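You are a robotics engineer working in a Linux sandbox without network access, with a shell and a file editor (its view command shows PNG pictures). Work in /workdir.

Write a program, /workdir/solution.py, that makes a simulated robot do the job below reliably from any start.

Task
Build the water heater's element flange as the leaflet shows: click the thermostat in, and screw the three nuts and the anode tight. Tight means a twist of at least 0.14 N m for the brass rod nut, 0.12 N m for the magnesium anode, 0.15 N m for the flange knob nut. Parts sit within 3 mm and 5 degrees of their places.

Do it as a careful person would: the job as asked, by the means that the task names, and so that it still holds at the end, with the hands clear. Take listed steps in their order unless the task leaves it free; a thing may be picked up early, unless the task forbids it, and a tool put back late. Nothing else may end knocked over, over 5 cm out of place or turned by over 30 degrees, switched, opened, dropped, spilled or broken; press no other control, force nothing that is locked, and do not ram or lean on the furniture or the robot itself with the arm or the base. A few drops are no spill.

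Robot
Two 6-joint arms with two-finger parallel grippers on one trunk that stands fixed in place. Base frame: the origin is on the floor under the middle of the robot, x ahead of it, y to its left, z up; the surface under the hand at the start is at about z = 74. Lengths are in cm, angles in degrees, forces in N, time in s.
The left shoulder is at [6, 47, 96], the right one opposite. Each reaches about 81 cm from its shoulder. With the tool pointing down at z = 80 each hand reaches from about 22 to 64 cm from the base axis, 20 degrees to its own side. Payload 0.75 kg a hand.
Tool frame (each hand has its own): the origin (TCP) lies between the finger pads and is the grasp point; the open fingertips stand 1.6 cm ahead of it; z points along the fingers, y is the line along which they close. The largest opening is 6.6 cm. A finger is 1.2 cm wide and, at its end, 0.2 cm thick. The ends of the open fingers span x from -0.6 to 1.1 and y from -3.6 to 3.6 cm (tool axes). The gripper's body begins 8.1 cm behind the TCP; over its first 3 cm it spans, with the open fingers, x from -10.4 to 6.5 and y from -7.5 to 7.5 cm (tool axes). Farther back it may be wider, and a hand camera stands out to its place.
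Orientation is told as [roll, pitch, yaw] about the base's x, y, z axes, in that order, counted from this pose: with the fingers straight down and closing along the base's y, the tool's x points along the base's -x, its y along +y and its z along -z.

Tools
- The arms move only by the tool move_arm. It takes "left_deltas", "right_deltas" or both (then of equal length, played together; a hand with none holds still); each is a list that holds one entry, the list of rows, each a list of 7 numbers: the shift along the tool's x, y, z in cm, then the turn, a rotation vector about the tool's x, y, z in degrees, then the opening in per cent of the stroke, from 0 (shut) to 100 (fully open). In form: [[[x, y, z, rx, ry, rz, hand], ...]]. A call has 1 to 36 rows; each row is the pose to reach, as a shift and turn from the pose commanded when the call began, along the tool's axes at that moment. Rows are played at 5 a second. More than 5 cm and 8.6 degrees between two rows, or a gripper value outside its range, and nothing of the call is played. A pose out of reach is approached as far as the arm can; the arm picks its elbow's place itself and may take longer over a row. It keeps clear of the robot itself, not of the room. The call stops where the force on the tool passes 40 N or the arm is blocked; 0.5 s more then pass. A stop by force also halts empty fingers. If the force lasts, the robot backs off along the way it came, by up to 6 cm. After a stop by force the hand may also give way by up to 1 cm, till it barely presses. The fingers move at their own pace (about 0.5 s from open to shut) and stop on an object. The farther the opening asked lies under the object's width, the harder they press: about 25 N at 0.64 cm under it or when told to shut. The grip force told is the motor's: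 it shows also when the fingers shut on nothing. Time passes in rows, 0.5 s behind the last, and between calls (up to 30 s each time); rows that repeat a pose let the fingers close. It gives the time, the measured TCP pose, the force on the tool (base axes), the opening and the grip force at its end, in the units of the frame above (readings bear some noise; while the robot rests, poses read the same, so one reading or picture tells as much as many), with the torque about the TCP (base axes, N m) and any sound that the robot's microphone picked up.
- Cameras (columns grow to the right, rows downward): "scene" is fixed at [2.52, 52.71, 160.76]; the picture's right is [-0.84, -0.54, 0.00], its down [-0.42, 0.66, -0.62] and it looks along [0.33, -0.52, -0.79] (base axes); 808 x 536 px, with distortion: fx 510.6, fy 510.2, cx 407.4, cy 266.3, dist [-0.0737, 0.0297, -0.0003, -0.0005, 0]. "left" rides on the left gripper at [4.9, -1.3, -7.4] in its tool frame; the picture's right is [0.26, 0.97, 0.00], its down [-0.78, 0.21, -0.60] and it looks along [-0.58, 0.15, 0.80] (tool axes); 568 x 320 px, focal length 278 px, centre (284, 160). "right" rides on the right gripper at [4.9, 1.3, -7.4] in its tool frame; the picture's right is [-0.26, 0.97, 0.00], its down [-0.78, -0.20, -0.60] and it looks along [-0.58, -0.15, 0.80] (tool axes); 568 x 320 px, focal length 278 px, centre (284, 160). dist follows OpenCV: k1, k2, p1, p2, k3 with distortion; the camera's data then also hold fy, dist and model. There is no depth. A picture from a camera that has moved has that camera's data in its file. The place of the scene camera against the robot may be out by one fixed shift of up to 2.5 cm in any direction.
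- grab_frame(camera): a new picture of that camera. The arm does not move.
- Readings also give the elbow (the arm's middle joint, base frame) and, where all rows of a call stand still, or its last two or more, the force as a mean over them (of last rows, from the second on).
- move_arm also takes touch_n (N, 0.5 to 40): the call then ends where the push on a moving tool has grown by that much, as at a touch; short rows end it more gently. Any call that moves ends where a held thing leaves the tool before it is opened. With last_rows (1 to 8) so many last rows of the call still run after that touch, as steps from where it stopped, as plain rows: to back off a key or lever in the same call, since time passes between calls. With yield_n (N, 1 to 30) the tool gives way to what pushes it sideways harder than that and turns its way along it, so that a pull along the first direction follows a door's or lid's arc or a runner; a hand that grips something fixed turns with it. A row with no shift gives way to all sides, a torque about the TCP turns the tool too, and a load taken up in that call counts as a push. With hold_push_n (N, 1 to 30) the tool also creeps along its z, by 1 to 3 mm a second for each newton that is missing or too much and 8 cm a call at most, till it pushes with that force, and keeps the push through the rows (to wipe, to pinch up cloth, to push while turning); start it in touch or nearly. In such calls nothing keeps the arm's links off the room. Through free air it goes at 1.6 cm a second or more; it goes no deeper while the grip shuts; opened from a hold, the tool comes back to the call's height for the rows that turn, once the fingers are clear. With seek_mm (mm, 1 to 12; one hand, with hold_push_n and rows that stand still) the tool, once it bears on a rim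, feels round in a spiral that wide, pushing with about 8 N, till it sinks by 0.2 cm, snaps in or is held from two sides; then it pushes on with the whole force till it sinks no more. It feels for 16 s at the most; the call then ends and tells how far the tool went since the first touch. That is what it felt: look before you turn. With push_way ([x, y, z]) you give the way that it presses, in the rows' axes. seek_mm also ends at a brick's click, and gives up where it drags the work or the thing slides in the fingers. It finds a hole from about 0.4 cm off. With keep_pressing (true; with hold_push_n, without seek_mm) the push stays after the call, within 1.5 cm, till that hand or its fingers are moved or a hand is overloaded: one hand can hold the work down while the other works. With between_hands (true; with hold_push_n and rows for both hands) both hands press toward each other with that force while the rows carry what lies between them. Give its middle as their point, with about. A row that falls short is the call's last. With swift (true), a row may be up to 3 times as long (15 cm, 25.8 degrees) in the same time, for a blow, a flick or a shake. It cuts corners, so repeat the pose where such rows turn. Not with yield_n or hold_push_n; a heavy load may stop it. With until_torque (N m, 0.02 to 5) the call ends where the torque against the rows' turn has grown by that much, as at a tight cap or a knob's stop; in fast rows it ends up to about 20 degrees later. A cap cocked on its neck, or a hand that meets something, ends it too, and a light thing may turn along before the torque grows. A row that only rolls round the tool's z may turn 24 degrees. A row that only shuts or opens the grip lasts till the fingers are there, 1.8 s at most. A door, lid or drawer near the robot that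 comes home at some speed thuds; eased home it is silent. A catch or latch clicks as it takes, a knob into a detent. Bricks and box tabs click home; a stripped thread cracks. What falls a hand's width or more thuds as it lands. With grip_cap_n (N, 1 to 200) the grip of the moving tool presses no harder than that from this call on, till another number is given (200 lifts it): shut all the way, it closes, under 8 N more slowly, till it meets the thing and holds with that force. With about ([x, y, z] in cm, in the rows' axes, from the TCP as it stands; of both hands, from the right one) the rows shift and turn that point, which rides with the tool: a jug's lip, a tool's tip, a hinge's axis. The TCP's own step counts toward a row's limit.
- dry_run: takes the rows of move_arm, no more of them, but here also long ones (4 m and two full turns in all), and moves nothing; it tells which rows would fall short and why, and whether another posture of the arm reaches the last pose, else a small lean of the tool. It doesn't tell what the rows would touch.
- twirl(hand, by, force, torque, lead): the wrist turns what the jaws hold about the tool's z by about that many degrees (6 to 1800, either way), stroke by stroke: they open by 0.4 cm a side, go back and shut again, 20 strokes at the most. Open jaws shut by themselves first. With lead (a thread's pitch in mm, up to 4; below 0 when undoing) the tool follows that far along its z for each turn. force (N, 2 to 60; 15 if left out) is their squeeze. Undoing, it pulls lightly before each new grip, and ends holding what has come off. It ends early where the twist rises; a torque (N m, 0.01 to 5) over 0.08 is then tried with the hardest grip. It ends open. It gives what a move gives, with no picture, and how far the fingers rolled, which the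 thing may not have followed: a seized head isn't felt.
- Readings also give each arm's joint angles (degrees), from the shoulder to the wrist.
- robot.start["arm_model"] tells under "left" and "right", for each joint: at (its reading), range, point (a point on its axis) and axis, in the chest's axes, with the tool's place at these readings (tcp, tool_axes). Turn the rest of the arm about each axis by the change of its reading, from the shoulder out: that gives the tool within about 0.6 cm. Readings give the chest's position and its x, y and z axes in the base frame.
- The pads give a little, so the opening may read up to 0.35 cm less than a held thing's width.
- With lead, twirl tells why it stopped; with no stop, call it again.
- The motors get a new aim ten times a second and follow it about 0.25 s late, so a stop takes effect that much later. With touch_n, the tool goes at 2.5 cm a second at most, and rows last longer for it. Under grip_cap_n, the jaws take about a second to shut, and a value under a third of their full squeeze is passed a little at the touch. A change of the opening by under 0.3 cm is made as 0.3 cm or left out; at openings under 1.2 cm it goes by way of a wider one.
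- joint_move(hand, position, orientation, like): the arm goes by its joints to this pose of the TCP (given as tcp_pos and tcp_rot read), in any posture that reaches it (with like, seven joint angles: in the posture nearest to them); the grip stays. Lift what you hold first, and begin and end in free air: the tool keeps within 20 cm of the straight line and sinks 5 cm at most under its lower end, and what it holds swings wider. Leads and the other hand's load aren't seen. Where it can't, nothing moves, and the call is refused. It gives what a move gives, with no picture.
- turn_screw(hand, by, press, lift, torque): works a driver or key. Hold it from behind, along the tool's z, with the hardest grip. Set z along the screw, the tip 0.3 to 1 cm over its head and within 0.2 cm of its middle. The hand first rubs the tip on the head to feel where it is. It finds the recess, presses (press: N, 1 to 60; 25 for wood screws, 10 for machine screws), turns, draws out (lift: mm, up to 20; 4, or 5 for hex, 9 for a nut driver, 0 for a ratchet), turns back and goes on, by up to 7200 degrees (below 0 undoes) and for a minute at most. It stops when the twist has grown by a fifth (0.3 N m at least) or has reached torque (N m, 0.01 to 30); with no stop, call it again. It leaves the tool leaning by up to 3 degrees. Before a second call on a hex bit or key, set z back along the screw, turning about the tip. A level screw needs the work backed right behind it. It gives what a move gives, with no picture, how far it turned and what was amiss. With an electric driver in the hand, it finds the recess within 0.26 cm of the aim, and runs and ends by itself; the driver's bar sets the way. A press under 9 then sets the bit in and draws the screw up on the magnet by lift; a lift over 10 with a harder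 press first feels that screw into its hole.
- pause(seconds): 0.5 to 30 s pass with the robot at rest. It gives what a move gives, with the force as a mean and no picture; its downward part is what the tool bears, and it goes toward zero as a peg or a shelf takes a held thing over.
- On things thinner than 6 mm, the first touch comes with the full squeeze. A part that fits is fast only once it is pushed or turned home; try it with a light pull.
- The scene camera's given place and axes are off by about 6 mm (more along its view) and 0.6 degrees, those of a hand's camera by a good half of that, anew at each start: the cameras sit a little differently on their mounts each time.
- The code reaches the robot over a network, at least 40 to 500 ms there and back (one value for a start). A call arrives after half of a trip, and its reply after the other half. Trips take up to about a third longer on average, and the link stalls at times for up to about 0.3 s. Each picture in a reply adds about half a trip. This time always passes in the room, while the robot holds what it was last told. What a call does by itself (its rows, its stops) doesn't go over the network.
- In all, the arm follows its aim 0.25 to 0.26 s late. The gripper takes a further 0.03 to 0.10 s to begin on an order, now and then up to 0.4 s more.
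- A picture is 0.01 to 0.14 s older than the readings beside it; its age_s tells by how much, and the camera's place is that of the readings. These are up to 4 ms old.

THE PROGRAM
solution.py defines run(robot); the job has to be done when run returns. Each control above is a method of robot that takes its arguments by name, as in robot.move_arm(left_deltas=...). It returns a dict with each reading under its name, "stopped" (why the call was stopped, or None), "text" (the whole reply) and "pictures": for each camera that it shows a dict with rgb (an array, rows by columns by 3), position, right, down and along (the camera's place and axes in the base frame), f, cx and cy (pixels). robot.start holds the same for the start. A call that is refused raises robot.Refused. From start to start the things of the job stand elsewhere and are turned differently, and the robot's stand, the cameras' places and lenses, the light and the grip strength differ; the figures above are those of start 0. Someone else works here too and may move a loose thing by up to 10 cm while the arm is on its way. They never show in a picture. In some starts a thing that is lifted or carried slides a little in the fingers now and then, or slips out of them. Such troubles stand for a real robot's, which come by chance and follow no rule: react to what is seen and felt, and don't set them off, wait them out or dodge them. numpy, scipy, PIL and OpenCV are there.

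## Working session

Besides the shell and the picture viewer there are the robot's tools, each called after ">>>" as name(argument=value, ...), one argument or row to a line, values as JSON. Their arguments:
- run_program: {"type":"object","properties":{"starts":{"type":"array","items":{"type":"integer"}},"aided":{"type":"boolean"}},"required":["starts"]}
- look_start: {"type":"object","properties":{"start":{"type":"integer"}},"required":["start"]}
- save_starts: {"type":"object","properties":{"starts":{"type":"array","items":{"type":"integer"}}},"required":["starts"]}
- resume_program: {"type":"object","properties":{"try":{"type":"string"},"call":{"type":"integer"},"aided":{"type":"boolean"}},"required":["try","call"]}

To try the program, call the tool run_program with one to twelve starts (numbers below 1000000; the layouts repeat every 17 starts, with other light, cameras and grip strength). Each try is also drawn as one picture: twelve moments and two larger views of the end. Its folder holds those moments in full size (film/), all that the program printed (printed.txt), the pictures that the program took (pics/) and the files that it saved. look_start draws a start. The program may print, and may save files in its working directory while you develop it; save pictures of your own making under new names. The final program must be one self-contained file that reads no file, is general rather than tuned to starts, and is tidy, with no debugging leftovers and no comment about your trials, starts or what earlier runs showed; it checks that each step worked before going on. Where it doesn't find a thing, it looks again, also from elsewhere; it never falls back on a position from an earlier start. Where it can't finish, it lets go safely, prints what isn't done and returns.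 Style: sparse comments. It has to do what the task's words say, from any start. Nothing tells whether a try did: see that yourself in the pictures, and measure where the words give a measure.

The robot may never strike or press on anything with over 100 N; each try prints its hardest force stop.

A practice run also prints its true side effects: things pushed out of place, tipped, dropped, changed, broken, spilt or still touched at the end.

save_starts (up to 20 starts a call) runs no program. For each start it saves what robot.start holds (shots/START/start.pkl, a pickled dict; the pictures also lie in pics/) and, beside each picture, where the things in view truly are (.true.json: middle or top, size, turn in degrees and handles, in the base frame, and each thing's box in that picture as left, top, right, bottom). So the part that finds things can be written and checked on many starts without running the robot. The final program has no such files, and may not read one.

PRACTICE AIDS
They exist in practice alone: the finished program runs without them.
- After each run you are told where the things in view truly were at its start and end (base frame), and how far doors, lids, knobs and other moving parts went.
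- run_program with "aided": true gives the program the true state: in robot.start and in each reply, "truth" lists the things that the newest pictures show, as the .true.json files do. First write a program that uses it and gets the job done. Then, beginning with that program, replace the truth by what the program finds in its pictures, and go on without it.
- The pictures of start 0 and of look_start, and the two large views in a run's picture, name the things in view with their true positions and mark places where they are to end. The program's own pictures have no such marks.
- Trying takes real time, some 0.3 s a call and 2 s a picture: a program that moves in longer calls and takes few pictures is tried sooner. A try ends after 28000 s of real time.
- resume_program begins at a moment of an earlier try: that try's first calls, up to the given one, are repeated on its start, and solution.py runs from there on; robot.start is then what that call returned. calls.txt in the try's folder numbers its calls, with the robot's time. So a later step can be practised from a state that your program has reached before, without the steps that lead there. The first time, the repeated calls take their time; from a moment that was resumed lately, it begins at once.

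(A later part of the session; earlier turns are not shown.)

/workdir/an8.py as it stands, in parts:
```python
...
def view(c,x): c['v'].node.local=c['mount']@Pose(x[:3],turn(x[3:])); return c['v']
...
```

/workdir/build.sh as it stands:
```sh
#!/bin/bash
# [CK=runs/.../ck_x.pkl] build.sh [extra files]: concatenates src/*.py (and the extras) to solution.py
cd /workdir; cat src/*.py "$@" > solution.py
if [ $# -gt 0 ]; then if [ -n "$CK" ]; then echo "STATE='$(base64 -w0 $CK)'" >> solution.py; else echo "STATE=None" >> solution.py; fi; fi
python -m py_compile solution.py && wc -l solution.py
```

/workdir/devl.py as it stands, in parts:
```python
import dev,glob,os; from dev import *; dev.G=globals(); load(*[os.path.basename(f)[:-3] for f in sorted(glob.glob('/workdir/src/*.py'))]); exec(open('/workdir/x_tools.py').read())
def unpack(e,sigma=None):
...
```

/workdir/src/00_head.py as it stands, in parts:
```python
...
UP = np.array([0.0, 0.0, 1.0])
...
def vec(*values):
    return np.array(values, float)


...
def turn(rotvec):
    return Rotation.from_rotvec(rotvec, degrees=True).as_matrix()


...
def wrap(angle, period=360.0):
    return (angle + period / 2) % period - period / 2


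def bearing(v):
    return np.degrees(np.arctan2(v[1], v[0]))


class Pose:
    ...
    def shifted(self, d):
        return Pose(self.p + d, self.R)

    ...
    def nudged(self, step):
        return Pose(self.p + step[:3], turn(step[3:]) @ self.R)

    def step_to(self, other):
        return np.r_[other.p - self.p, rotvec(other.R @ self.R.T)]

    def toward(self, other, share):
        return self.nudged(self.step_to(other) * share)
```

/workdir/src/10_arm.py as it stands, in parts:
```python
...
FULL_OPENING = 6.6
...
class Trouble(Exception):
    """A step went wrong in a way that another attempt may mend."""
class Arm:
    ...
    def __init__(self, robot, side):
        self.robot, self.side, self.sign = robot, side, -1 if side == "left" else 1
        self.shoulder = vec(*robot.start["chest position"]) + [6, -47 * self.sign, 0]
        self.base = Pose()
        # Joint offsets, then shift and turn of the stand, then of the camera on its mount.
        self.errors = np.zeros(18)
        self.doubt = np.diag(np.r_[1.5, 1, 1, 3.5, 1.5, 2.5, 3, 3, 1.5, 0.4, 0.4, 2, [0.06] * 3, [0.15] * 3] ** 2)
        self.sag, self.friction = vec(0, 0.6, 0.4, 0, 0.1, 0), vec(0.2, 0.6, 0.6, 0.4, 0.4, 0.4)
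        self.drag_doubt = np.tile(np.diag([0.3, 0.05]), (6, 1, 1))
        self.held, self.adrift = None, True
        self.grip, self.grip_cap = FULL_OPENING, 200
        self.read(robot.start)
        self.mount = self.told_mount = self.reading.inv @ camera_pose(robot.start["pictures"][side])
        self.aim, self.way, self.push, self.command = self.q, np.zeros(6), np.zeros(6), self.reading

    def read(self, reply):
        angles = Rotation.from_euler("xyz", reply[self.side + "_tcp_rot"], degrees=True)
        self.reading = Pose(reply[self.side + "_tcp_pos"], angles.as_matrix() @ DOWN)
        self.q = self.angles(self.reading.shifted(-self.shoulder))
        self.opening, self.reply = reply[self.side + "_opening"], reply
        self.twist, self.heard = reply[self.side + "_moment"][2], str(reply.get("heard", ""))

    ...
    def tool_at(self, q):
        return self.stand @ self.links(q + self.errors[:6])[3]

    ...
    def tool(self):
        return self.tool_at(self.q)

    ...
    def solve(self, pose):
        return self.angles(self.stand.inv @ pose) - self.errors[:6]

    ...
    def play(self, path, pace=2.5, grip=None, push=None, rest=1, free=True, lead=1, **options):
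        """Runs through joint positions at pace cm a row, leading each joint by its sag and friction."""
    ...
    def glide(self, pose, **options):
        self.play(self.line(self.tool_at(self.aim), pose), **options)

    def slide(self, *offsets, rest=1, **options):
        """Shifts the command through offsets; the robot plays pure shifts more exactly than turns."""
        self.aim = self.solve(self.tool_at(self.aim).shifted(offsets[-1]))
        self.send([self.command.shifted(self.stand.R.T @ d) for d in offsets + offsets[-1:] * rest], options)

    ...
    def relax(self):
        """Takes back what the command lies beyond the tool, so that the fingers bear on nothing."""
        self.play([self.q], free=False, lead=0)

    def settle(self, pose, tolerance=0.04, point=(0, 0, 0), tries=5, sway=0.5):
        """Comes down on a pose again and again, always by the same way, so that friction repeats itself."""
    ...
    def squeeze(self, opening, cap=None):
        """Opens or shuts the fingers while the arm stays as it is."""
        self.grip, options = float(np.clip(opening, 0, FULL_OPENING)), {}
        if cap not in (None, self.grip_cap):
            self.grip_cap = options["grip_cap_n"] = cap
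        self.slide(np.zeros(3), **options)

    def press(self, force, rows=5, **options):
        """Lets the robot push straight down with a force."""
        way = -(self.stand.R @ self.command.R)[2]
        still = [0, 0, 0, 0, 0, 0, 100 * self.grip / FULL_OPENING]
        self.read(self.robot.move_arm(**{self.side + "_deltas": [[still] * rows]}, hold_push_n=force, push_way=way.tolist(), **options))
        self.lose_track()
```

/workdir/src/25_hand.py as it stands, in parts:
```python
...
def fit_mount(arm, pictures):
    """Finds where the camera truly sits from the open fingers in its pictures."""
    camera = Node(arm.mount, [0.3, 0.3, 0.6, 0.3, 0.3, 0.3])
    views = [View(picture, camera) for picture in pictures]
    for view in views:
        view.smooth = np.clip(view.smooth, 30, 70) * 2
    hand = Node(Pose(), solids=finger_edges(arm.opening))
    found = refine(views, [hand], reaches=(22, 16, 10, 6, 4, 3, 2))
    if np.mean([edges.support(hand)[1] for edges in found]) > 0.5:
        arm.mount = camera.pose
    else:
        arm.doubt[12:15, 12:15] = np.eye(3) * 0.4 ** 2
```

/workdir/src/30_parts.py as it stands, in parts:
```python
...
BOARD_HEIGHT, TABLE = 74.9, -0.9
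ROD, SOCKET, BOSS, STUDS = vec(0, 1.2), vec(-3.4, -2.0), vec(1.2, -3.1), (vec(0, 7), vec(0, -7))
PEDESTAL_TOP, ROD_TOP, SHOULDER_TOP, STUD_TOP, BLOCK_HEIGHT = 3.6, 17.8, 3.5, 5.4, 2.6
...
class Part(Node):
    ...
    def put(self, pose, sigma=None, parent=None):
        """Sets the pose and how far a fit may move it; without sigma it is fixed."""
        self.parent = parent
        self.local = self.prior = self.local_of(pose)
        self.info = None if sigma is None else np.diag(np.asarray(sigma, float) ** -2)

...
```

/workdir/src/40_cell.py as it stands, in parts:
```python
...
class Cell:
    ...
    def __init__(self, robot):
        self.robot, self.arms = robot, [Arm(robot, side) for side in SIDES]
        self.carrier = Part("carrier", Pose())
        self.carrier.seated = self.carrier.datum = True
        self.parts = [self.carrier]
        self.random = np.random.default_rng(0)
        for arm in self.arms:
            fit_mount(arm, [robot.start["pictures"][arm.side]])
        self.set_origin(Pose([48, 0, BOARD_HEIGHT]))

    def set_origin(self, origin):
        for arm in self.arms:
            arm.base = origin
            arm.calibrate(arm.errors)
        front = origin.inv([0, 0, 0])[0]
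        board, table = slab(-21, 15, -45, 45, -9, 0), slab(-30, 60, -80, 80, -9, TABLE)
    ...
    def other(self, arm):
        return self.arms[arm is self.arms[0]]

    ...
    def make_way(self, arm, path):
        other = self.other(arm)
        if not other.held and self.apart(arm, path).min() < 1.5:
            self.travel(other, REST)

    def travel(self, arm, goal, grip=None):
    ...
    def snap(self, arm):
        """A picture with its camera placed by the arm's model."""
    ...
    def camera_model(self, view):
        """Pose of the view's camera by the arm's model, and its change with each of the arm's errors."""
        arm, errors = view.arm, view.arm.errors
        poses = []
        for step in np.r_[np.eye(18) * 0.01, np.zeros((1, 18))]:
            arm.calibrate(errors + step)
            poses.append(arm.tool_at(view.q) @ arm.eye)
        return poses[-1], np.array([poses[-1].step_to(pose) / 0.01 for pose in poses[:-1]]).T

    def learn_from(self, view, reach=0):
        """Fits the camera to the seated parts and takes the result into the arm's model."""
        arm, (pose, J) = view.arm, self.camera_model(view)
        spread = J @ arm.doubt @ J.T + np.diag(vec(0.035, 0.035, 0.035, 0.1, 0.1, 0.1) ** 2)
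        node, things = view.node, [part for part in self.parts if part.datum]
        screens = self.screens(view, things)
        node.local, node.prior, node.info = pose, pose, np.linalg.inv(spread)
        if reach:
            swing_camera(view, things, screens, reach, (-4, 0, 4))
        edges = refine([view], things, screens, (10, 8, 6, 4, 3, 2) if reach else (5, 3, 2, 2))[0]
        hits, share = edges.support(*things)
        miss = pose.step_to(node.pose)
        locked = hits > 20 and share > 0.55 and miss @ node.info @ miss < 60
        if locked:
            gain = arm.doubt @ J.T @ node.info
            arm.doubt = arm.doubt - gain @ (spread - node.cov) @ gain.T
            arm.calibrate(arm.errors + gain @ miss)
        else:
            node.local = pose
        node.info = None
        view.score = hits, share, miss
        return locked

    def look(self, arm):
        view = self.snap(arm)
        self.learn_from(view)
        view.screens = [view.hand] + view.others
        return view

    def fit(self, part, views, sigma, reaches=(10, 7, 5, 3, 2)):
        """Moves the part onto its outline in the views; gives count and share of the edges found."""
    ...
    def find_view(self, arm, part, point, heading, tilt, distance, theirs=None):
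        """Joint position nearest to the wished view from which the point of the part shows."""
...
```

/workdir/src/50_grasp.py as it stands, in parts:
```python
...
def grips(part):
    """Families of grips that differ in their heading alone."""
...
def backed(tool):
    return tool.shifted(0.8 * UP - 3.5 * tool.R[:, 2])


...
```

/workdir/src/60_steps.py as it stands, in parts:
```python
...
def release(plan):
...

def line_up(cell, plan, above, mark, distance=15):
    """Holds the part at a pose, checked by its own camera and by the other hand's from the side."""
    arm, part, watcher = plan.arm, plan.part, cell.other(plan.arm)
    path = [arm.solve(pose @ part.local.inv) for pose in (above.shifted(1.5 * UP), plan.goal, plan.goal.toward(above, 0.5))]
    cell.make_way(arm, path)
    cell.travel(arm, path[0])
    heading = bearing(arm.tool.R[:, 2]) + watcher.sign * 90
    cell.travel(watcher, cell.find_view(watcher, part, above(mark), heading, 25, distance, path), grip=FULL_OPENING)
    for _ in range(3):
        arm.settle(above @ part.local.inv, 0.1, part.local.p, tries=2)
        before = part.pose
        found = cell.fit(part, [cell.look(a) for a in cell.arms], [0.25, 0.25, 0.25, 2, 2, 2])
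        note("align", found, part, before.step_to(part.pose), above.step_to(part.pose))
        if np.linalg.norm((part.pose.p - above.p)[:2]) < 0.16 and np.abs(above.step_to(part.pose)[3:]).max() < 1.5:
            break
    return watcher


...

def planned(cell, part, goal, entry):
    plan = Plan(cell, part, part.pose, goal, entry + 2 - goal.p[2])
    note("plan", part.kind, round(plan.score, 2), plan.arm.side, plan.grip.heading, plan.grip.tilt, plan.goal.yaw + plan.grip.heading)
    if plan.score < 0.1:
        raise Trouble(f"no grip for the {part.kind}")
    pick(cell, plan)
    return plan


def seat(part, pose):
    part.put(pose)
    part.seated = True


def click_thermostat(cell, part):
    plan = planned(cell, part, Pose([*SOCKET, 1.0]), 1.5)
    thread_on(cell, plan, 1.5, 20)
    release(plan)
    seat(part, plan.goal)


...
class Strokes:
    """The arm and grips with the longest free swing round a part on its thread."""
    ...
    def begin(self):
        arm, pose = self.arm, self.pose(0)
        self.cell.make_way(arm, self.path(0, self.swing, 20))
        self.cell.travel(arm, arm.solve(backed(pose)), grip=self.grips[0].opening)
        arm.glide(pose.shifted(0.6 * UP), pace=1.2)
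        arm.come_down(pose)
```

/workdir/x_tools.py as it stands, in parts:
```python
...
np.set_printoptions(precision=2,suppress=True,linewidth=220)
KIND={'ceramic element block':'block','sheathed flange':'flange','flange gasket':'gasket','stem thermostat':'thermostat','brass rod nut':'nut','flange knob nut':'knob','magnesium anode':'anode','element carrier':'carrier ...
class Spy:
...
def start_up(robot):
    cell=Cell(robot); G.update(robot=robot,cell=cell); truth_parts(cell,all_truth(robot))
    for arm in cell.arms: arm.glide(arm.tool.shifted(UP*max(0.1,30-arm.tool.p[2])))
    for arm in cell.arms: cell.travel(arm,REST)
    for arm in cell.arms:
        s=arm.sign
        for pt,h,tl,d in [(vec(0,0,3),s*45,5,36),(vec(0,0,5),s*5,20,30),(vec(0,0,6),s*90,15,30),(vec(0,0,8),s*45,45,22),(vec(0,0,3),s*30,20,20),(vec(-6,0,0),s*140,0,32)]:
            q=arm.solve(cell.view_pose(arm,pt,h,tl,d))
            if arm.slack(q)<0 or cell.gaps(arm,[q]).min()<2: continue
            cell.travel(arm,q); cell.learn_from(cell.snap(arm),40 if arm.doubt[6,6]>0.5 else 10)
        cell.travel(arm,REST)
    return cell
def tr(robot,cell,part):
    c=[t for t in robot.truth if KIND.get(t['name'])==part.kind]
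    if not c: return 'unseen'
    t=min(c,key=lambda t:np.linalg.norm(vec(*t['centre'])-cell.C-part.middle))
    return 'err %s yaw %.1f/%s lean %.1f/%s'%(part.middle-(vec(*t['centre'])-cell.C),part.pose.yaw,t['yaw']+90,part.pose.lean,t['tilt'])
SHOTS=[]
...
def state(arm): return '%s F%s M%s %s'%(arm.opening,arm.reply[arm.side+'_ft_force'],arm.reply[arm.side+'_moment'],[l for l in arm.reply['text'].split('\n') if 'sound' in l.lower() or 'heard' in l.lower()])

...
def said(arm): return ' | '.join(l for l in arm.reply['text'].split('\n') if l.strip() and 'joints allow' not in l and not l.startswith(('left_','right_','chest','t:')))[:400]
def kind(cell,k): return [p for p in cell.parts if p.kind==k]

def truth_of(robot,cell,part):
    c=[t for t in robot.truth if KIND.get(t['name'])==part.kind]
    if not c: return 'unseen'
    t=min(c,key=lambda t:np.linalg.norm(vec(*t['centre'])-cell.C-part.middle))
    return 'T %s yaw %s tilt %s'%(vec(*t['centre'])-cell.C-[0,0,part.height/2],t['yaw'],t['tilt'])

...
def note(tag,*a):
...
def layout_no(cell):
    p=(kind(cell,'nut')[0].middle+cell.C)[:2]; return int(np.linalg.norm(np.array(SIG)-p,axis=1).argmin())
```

```bash
cd /workdir; cp -r src tmp/src_v1; python - <<'EOF'
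import re
s=open('src/10_arm.py').read()
s=s.replace('''        self.doubt = np.diag(np.r_[1.5, 1, 1, 3.5, 1.5, 2.5, 3, 3, 1.5, 0.4, 0.4, 2, [0.06] * 3, [0.15] * 3] ** 2)
''','''        self.spread = np.r_[1.5, 1, 1, 3.5, 1.5, 2.5, 0.6, 0.6, 1.0, 0.4, 0.4, 0.6, [0.06] * 3, [0.15] * 3]
''')
open('src/10_arm.py','w').write(s)
s=open('src/25_hand.py').read()
s=s.replace("arm.doubt[12:15, 12:15] = np.eye(3) * 0.4 ** 2","arm.spread[12:15] = 0.4")
open('src/25_hand.py','w').write(s)
s=open('src/40_cell.py').read()
s=s.replace('''        self.set_origin(Pose([48, 0, BOARD_HEIGHT]))

    def set_origin(self, origin):
        for arm in self.arms:
            arm.base = origin
            arm.calibrate(arm.errors)
''','''        # One Kalman filter holds the errors of both arms and the carrier's shift and turn.
        self.errors = np.zeros(39)
        self.doubt = np.diag(np.r_[self.arms[0].spread, self.arms[1].spread, 2.5, 2.5, 2] ** 2)
        self.set_origin(Pose([48, 0, BOARD_HEIGHT]))

    def calibrate(self, errors):
        base = self.origin.nudged(np.r_[errors[36:38], 0, 0, 0, errors[38]])
        for arm, own in zip(self.arms, (errors[:18], errors[18:36])):
            arm.base = base
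            arm.calibrate(own)

    def loosen(self, shift):
        """The carrier stands free and may have crept."""
        self.doubt[36:, 36:] += np.diag(vec(shift, shift, 6 * shift) ** 2)

    def set_origin(self, origin):
        self.origin = origin
        self.calibrate(self.errors)
''')
s=s.replace('''        arm, errors = view.arm, view.arm.errors
        poses = []
        for step in np.r_[np.eye(18) * 0.01, np.zeros((1, 18))]:
            arm.calibrate(errors + step)
            poses.append(arm.tool_at(view.q) @ arm.eye)
        return poses[-1], np.array([poses[-1].step_to(pose) / 0.01 for pose in poses[:-1]]).T
''','''        arm, J = view.arm, np.zeros((6, 39))
        pose = arm.tool_at(view.q) @ arm.eye
        for k in [*(np.arange(18) + 18 * self.arms.index(arm)), 36, 37, 38]:
            self.calibrate(self.errors + 0.01 * np.eye(39)[k])
            J[:, k] = pose.step_to(arm.tool_at(view.q) @ arm.eye) / 0.01
        self.calibrate(self.errors)
        return pose, J
''')
s=s.replace('''        arm, (pose, J) = view.arm, self.camera_model(view)
        spread = J @ arm.doubt @ J.T''','''        pose, J = self.camera_model(view)
        spread = J @ self.doubt @ J.T''')
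s=s.replace('''            gain = arm.doubt @ J.T @ node.info
            arm.doubt = arm.doubt - gain @ (spread - node.cov) @ gain.T
            arm.calibrate(arm.errors + gain @ miss)
''','''            gain = self.doubt @ J.T @ node.info
            self.doubt = self.doubt - gain @ (spread - node.cov) @ gain.T
            self.errors = self.errors + gain @ miss
            self.calibrate(self.errors)
''')
open('src/40_cell.py','w').write(s)
s=open('x_tools.py').read()
s=s.replace('''        for pt,h,tl,d in [(vec(0,0,3),s*45,5,36),(vec(0,0,5),s*5,20,30),(vec(0,0,6),s*90,15,30),(vec(0,0,8),s*45,45,22),(vec(0,0,3),s*30,20,20),(vec(-6,0,0),s*140,0,32)]:''','''        first=True
        for pt,h,tl,d in [(vec(0,0,3),s*45,5,36),(vec(0,0,5),s*5,20,30),(vec(0,0,6),s*90,15,30),(vec(0,0,8),s*45,45,22),(vec(0,0,3),s*30,20,20),(vec(-6,0,0),s*140,0,32)]:''')
s=s.replace("cell.learn_from(cell.snap(arm),40 if arm.doubt[6,6]>0.5 else 10)","first=not cell.learn_from(cell.snap(arm),40 if first else 10) and first")
s=s.replace('''def tr(robot,cell,part):
    c=[t for t in robot.truth if KIND.get(t['name'])==part.kind]
''','''def tr(robot,cell,part):
    c=[t for t in robot.truth if KIND.get(t['name'])==part.kind]
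    for t in robot.truth:
        if 'carrier' in t['name']: cell.C=vec(*t['centre'][:2],74.9)
''')
open('x_tools.py','w').write(s)

s=open('src/60_steps.py').read()
a=s.index('def line_up'); b=s.index('def planned')
s=s[:a]+'''def watch(cell, plan, above, mark, distance):
    """Brings the part over its place and the other hand's camera to see it from the side."""
    arm, part, watcher = plan.arm, plan.part, cell.other(plan.arm)
    path = [arm.solve(pose @ part.local.inv) for pose in (above.shifted(1.5 * UP), plan.goal, plan.goal.toward(above, 0.5))]
    cell.make_way(arm, path)
    cell.travel(arm, path[0])
    heading = bearing(arm.tool.R[:, 2]) + watcher.sign * 90
    cell.travel(watcher, cell.find_view(watcher, part, above(mark), heading, 25, distance, path), grip=FULL_OPENING)


def recheck(cell, plan, tag="check"):
    before = plan.part.pose
    found = cell.fit(plan.part, [cell.look(a) for a in cell.arms], [0.25, 0.25, 0.25, 2, 2, 2])
    note(tag, found, plan.part, before.step_to(plan.part.pose), plan.goal.step_to(plan.part.pose))


def line_up(cell, plan, above, tolerance=0.1):
    """Brings the held part to a pose, as both cameras see it."""
    arm, part = plan.arm, plan.part
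    recheck(cell, plan, "over")
    for attempt in range(3):
        arm.settle(above @ part.local.inv, 0.7 * tolerance, part.local.p, tries=2)
        recheck(cell, plan, "align")
        if np.linalg.norm((part.pose.p - above.p)[:2]) < tolerance * (1 + attempt / 2) and np.abs(above.step_to(part.pose)[3:]).max() < 1.5:
            break


def thread_on(cell, plan, entry, force, mark=(0, 0, 0.8), distance=15, depth=0.3):
    """Lowers the part onto the rod, stud or hole that it meets at the height entry, feeling for the fit."""
    arm, part = plan.arm, plan.part
    above = plan.goal.shifted((entry + 0.7 - plan.goal.p[2]) * UP)
    watch(cell, plan, above, mark, distance)
    for _ in range(4):
        line_up(cell, plan, above)
        arm.slide(*np.outer(np.linspace(0.3, 2.2, 6), -UP))
        note("plain", plan.goal.step_to(part.pose), state(arm))
        if part.pose.p[2] > entry - depth:
            arm.press(force, seek_mm=3)
            cell.loosen(0.1)
            note("seek", plan.goal.step_to(part.pose), said(arm))
        recheck(cell, plan)
        if part.pose.p[2] < entry - depth:
            return
        arm.glide(above.shifted(UP) @ part.local.inv, pace=0.6, free=False)
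    raise Trouble(f"the {part.kind} does not go on")


def lower(cell, plan):
    arm, part = plan.arm, plan.part
    path = [arm.solve(plan.goal.shifted(h * UP) @ part.local.inv) for h in np.arange(part.pose.p[2] - plan.goal.p[2] - 0.7, -0.6, -0.7)]
    arm.play(path, pace=1, free=False)
    note("lower", plan.goal.step_to(part.pose), state(arm))
    for _ in range(3):
        if part.pose.p[2] > plan.goal.p[2] + 0.2:
            arm.press(4, rows=8)
            note("lower", plan.goal.step_to(part.pose))


'''+s[b:]
s=s.replace('''    thread_on(cell, plan, 1.5, 20)
''','''    thread_on(cell, plan, 1.5, 8, depth=0.15)
    plan.arm.press(20)
    note("click", plan.goal.step_to(part.pose), plan.arm.heard)
''')
open('src/60_steps.py','w').write(s)
EOF
cat > x_turn.py <<'EOF'
def zt(robot,cell,arm,part):
    robot.grab_frame(camera='scene'); r=truth_of(robot,cell,part)
    if r=='unseen': robot.grab_frame(camera=arm.side); r=truth_of(robot,cell,part)
    return r
def rub(robot,cell,S,cycles,side=0.8,length=2.0,pace=1.3,back=0.35):
    arm,part=S.arm,S.part; t=robot.t
    pose=S.pose(S.swing/2); across=pose.R[:,1]*np.sign(pose.R[:,1]@np.cross(UP,pose.R[:,2])); ahead=np.cross(across,UP)
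    h=length/2
    loop=[(-h,-side),(0,-side),(h,-side),(h,0),(h,side),(0,side),(-h,side),(-h,0)]
    path=[arm.solve(pose.shifted((a+back)*ahead+b*across)) for a,b in loop]*cycles+[arm.solve(pose)]
    arm.play(path,pace=pace,grip=S.grips[0].width+0.5,free=False)
    print('rub %d side %.1f L %.1f %.1fs'%(cycles,side,length,robot.t-t),pose.step_to(arm.tool)[:3],arm.heard,zt(robot,cell,arm,part))
def twist(robot,cell,S,cap,swing,step=2,**opt):
    arm,part=S.arm,S.part; t=robot.t; a0=(S.swing-swing)/2
    arm.play([arm.solve(S.pose(a0))],grip=S.grips[0].opening,free=False)
    arm.squeeze(0,cap); m0=arm.twist; w=arm.opening
    try: arm.play(S.path(a0,a0+swing,step),pace=4,free=False,**opt); stop=''
    except Trouble as e: stop=str(e)[20:160]
    a=S.grips[0].heading-bearing(arm.tool.R[:,2])
    print('twist cap',cap,opt,'w',w,'m0',m0,'turned %.0f'%wrap(a-a0),S.pose(a).step_to(arm.tool)[:3],state(arm),arm.heard,stop,zt(robot,cell,arm,part))
    arm.relax(); arm.squeeze(S.grips[0].opening)
    return stop
def screw(robot,cell,part,seat_z,strip=False,**k):
    S=Strokes(cell,part,Pose([*part.pose.p[:2],seat_z])); print('strokes',S.arm.side,S.grips[0].heading,S.swing,S.grips[0].tilt); S.begin()
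    S.arm.play(S.path(0,S.swing/2)); print(zt(robot,cell,S.arm,part))
    rub(robot,cell,S,1,**k); rub(robot,cell,S,1,**k)
    for n in range(5):
        rub(robot,cell,S,4,**k); part.put(part.pose.shifted(-UP*min(0.2,part.pose.p[2]-seat_z)))
    sw=min(S.swing,50)
    for n in range(3):
        if twist(robot,cell,S,200,sw,until_torque=0.12): break
    for u in (0.2,0.3,0.45,0.7)[:4 if strip else 1]: twist(robot,cell,S,200,sw,until_torque=u)
    S.arm.glide(backed(S.arm.tool),pace=0.8); seat(part,Pose([*part.pose.p[:2],seat_z]))
def do_flange(cell,stem):
    f=kind(cell,'flange')[0]; plan=planned(cell,f,Pose([0,0,3.5]),18)
    thread_on(cell,plan,18,8,(0,0,3),28)
    for z in ((13.4,) if stem else ())+(5.4,):
        plan.arm.glide(plan.goal.shifted((z+2.2-3.5)*UP)@f.local.inv,pace=0.8,free=False)
        w=cell.other(plan.arm); cell.travel(w,cell.find_view(w,f,vec(0,0,z+2),bearing(plan.arm.tool.R[:,2])+w.sign*90,25,28,[plan.arm.aim,plan.arm.solve(plan.goal@f.local.inv)]))
        line_up(cell,plan,plan.goal.shifted((z+0.7-3.5)*UP))
        plan.arm.slide(*np.outer(np.linspace(0.3, 2.2, 6), -UP)); recheck(cell,plan)
        if f.pose.p[2]>z-0.4: plan.arm.press(8,seek_mm=3); note('seek',said(plan.arm)); recheck(cell,plan)
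    lower(cell,plan); release(plan); seat(f,plan.goal)
def do_gasket(cell):
    g=kind(cell,'gasket')[0]; plan=planned(cell,g,Pose([0,0,3.75]),19.1)
    above=plan.goal.shifted(UP*16.5); watch(cell,plan,above,(0,0,0),24); recheck(cell,plan)
    plan.arm.glide(plan.goal.shifted(3*UP)@g.local.inv,pace=1)
    watch(cell,plan,plan.goal.shifted(1.7*UP),(0,0,0),22); line_up(cell,plan,plan.goal.shifted(1.7*UP))
    lower(cell,plan); recheck(cell,plan); release(plan); seat(g,plan.goal)
    note('gasket',cell.fit(g,[cell.look(a) for a in cell.arms],[.2,.2,.3,2,2,1]),g)
def do_knob(robot,cell,n,**k):
    p=sorted([p for p in kind(cell,'knob') if not p.seated],key=lambda p:-p.pose.p[1])[0 if n==0 else -1]
    plan=planned(cell,p,Pose([*STUDS[n],4.8]),5.4); thread_on(cell,plan,5.4,6); z=p.pose.p[2]; release(plan); p.put(Pose([*STUDS[n],z]))
    screw(robot,cell,p,3.75,**k)
def do_anode(robot,cell,**k):
    p=kind(cell,'anode')[0]
    plan=planned(cell,p,Pose([*BOSS,5.3]),5.8); thread_on(cell,plan,5.8,6,(0,0,3),18); z=p.pose.p[2]; release(plan); p.put(Pose([*BOSS,z]))
    screw(robot,cell,p,4.5,**k)
def main(robot):
    cell=start_up(robot); n=layout_no(cell); print('layout',n,robot.t)
    if n in (0,7):
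        nut=kind(cell,'nut')[0]
        plan=planned(cell,nut,Pose([*ROD,17.3]),ROD_TOP); thread_on(cell,plan,ROD_TOP,6); release(plan); nut.put(plan.goal)
        screw(robot,cell,nut,16.6,True,**({} if n==0 else dict(side=1.3,length=2.4)))
    if n==5:
        click_thermostat(cell,kind(cell,'thermostat')[0]); do_flange(cell,True); do_gasket(cell)
    if n==13:
        do_flange(cell,False); do_knob(robot,cell,1,strip=True)
    if n==12:
        do_flange(cell,False); do_anode(robot,cell,strip=True)
    if n==15:
        do_flange(cell,False); do_gasket(cell); do_knob(robot,cell,0,side=1.2)
EOF
./build.sh x_tools.py x_turn.py
```

```text
1369 solution.py
```

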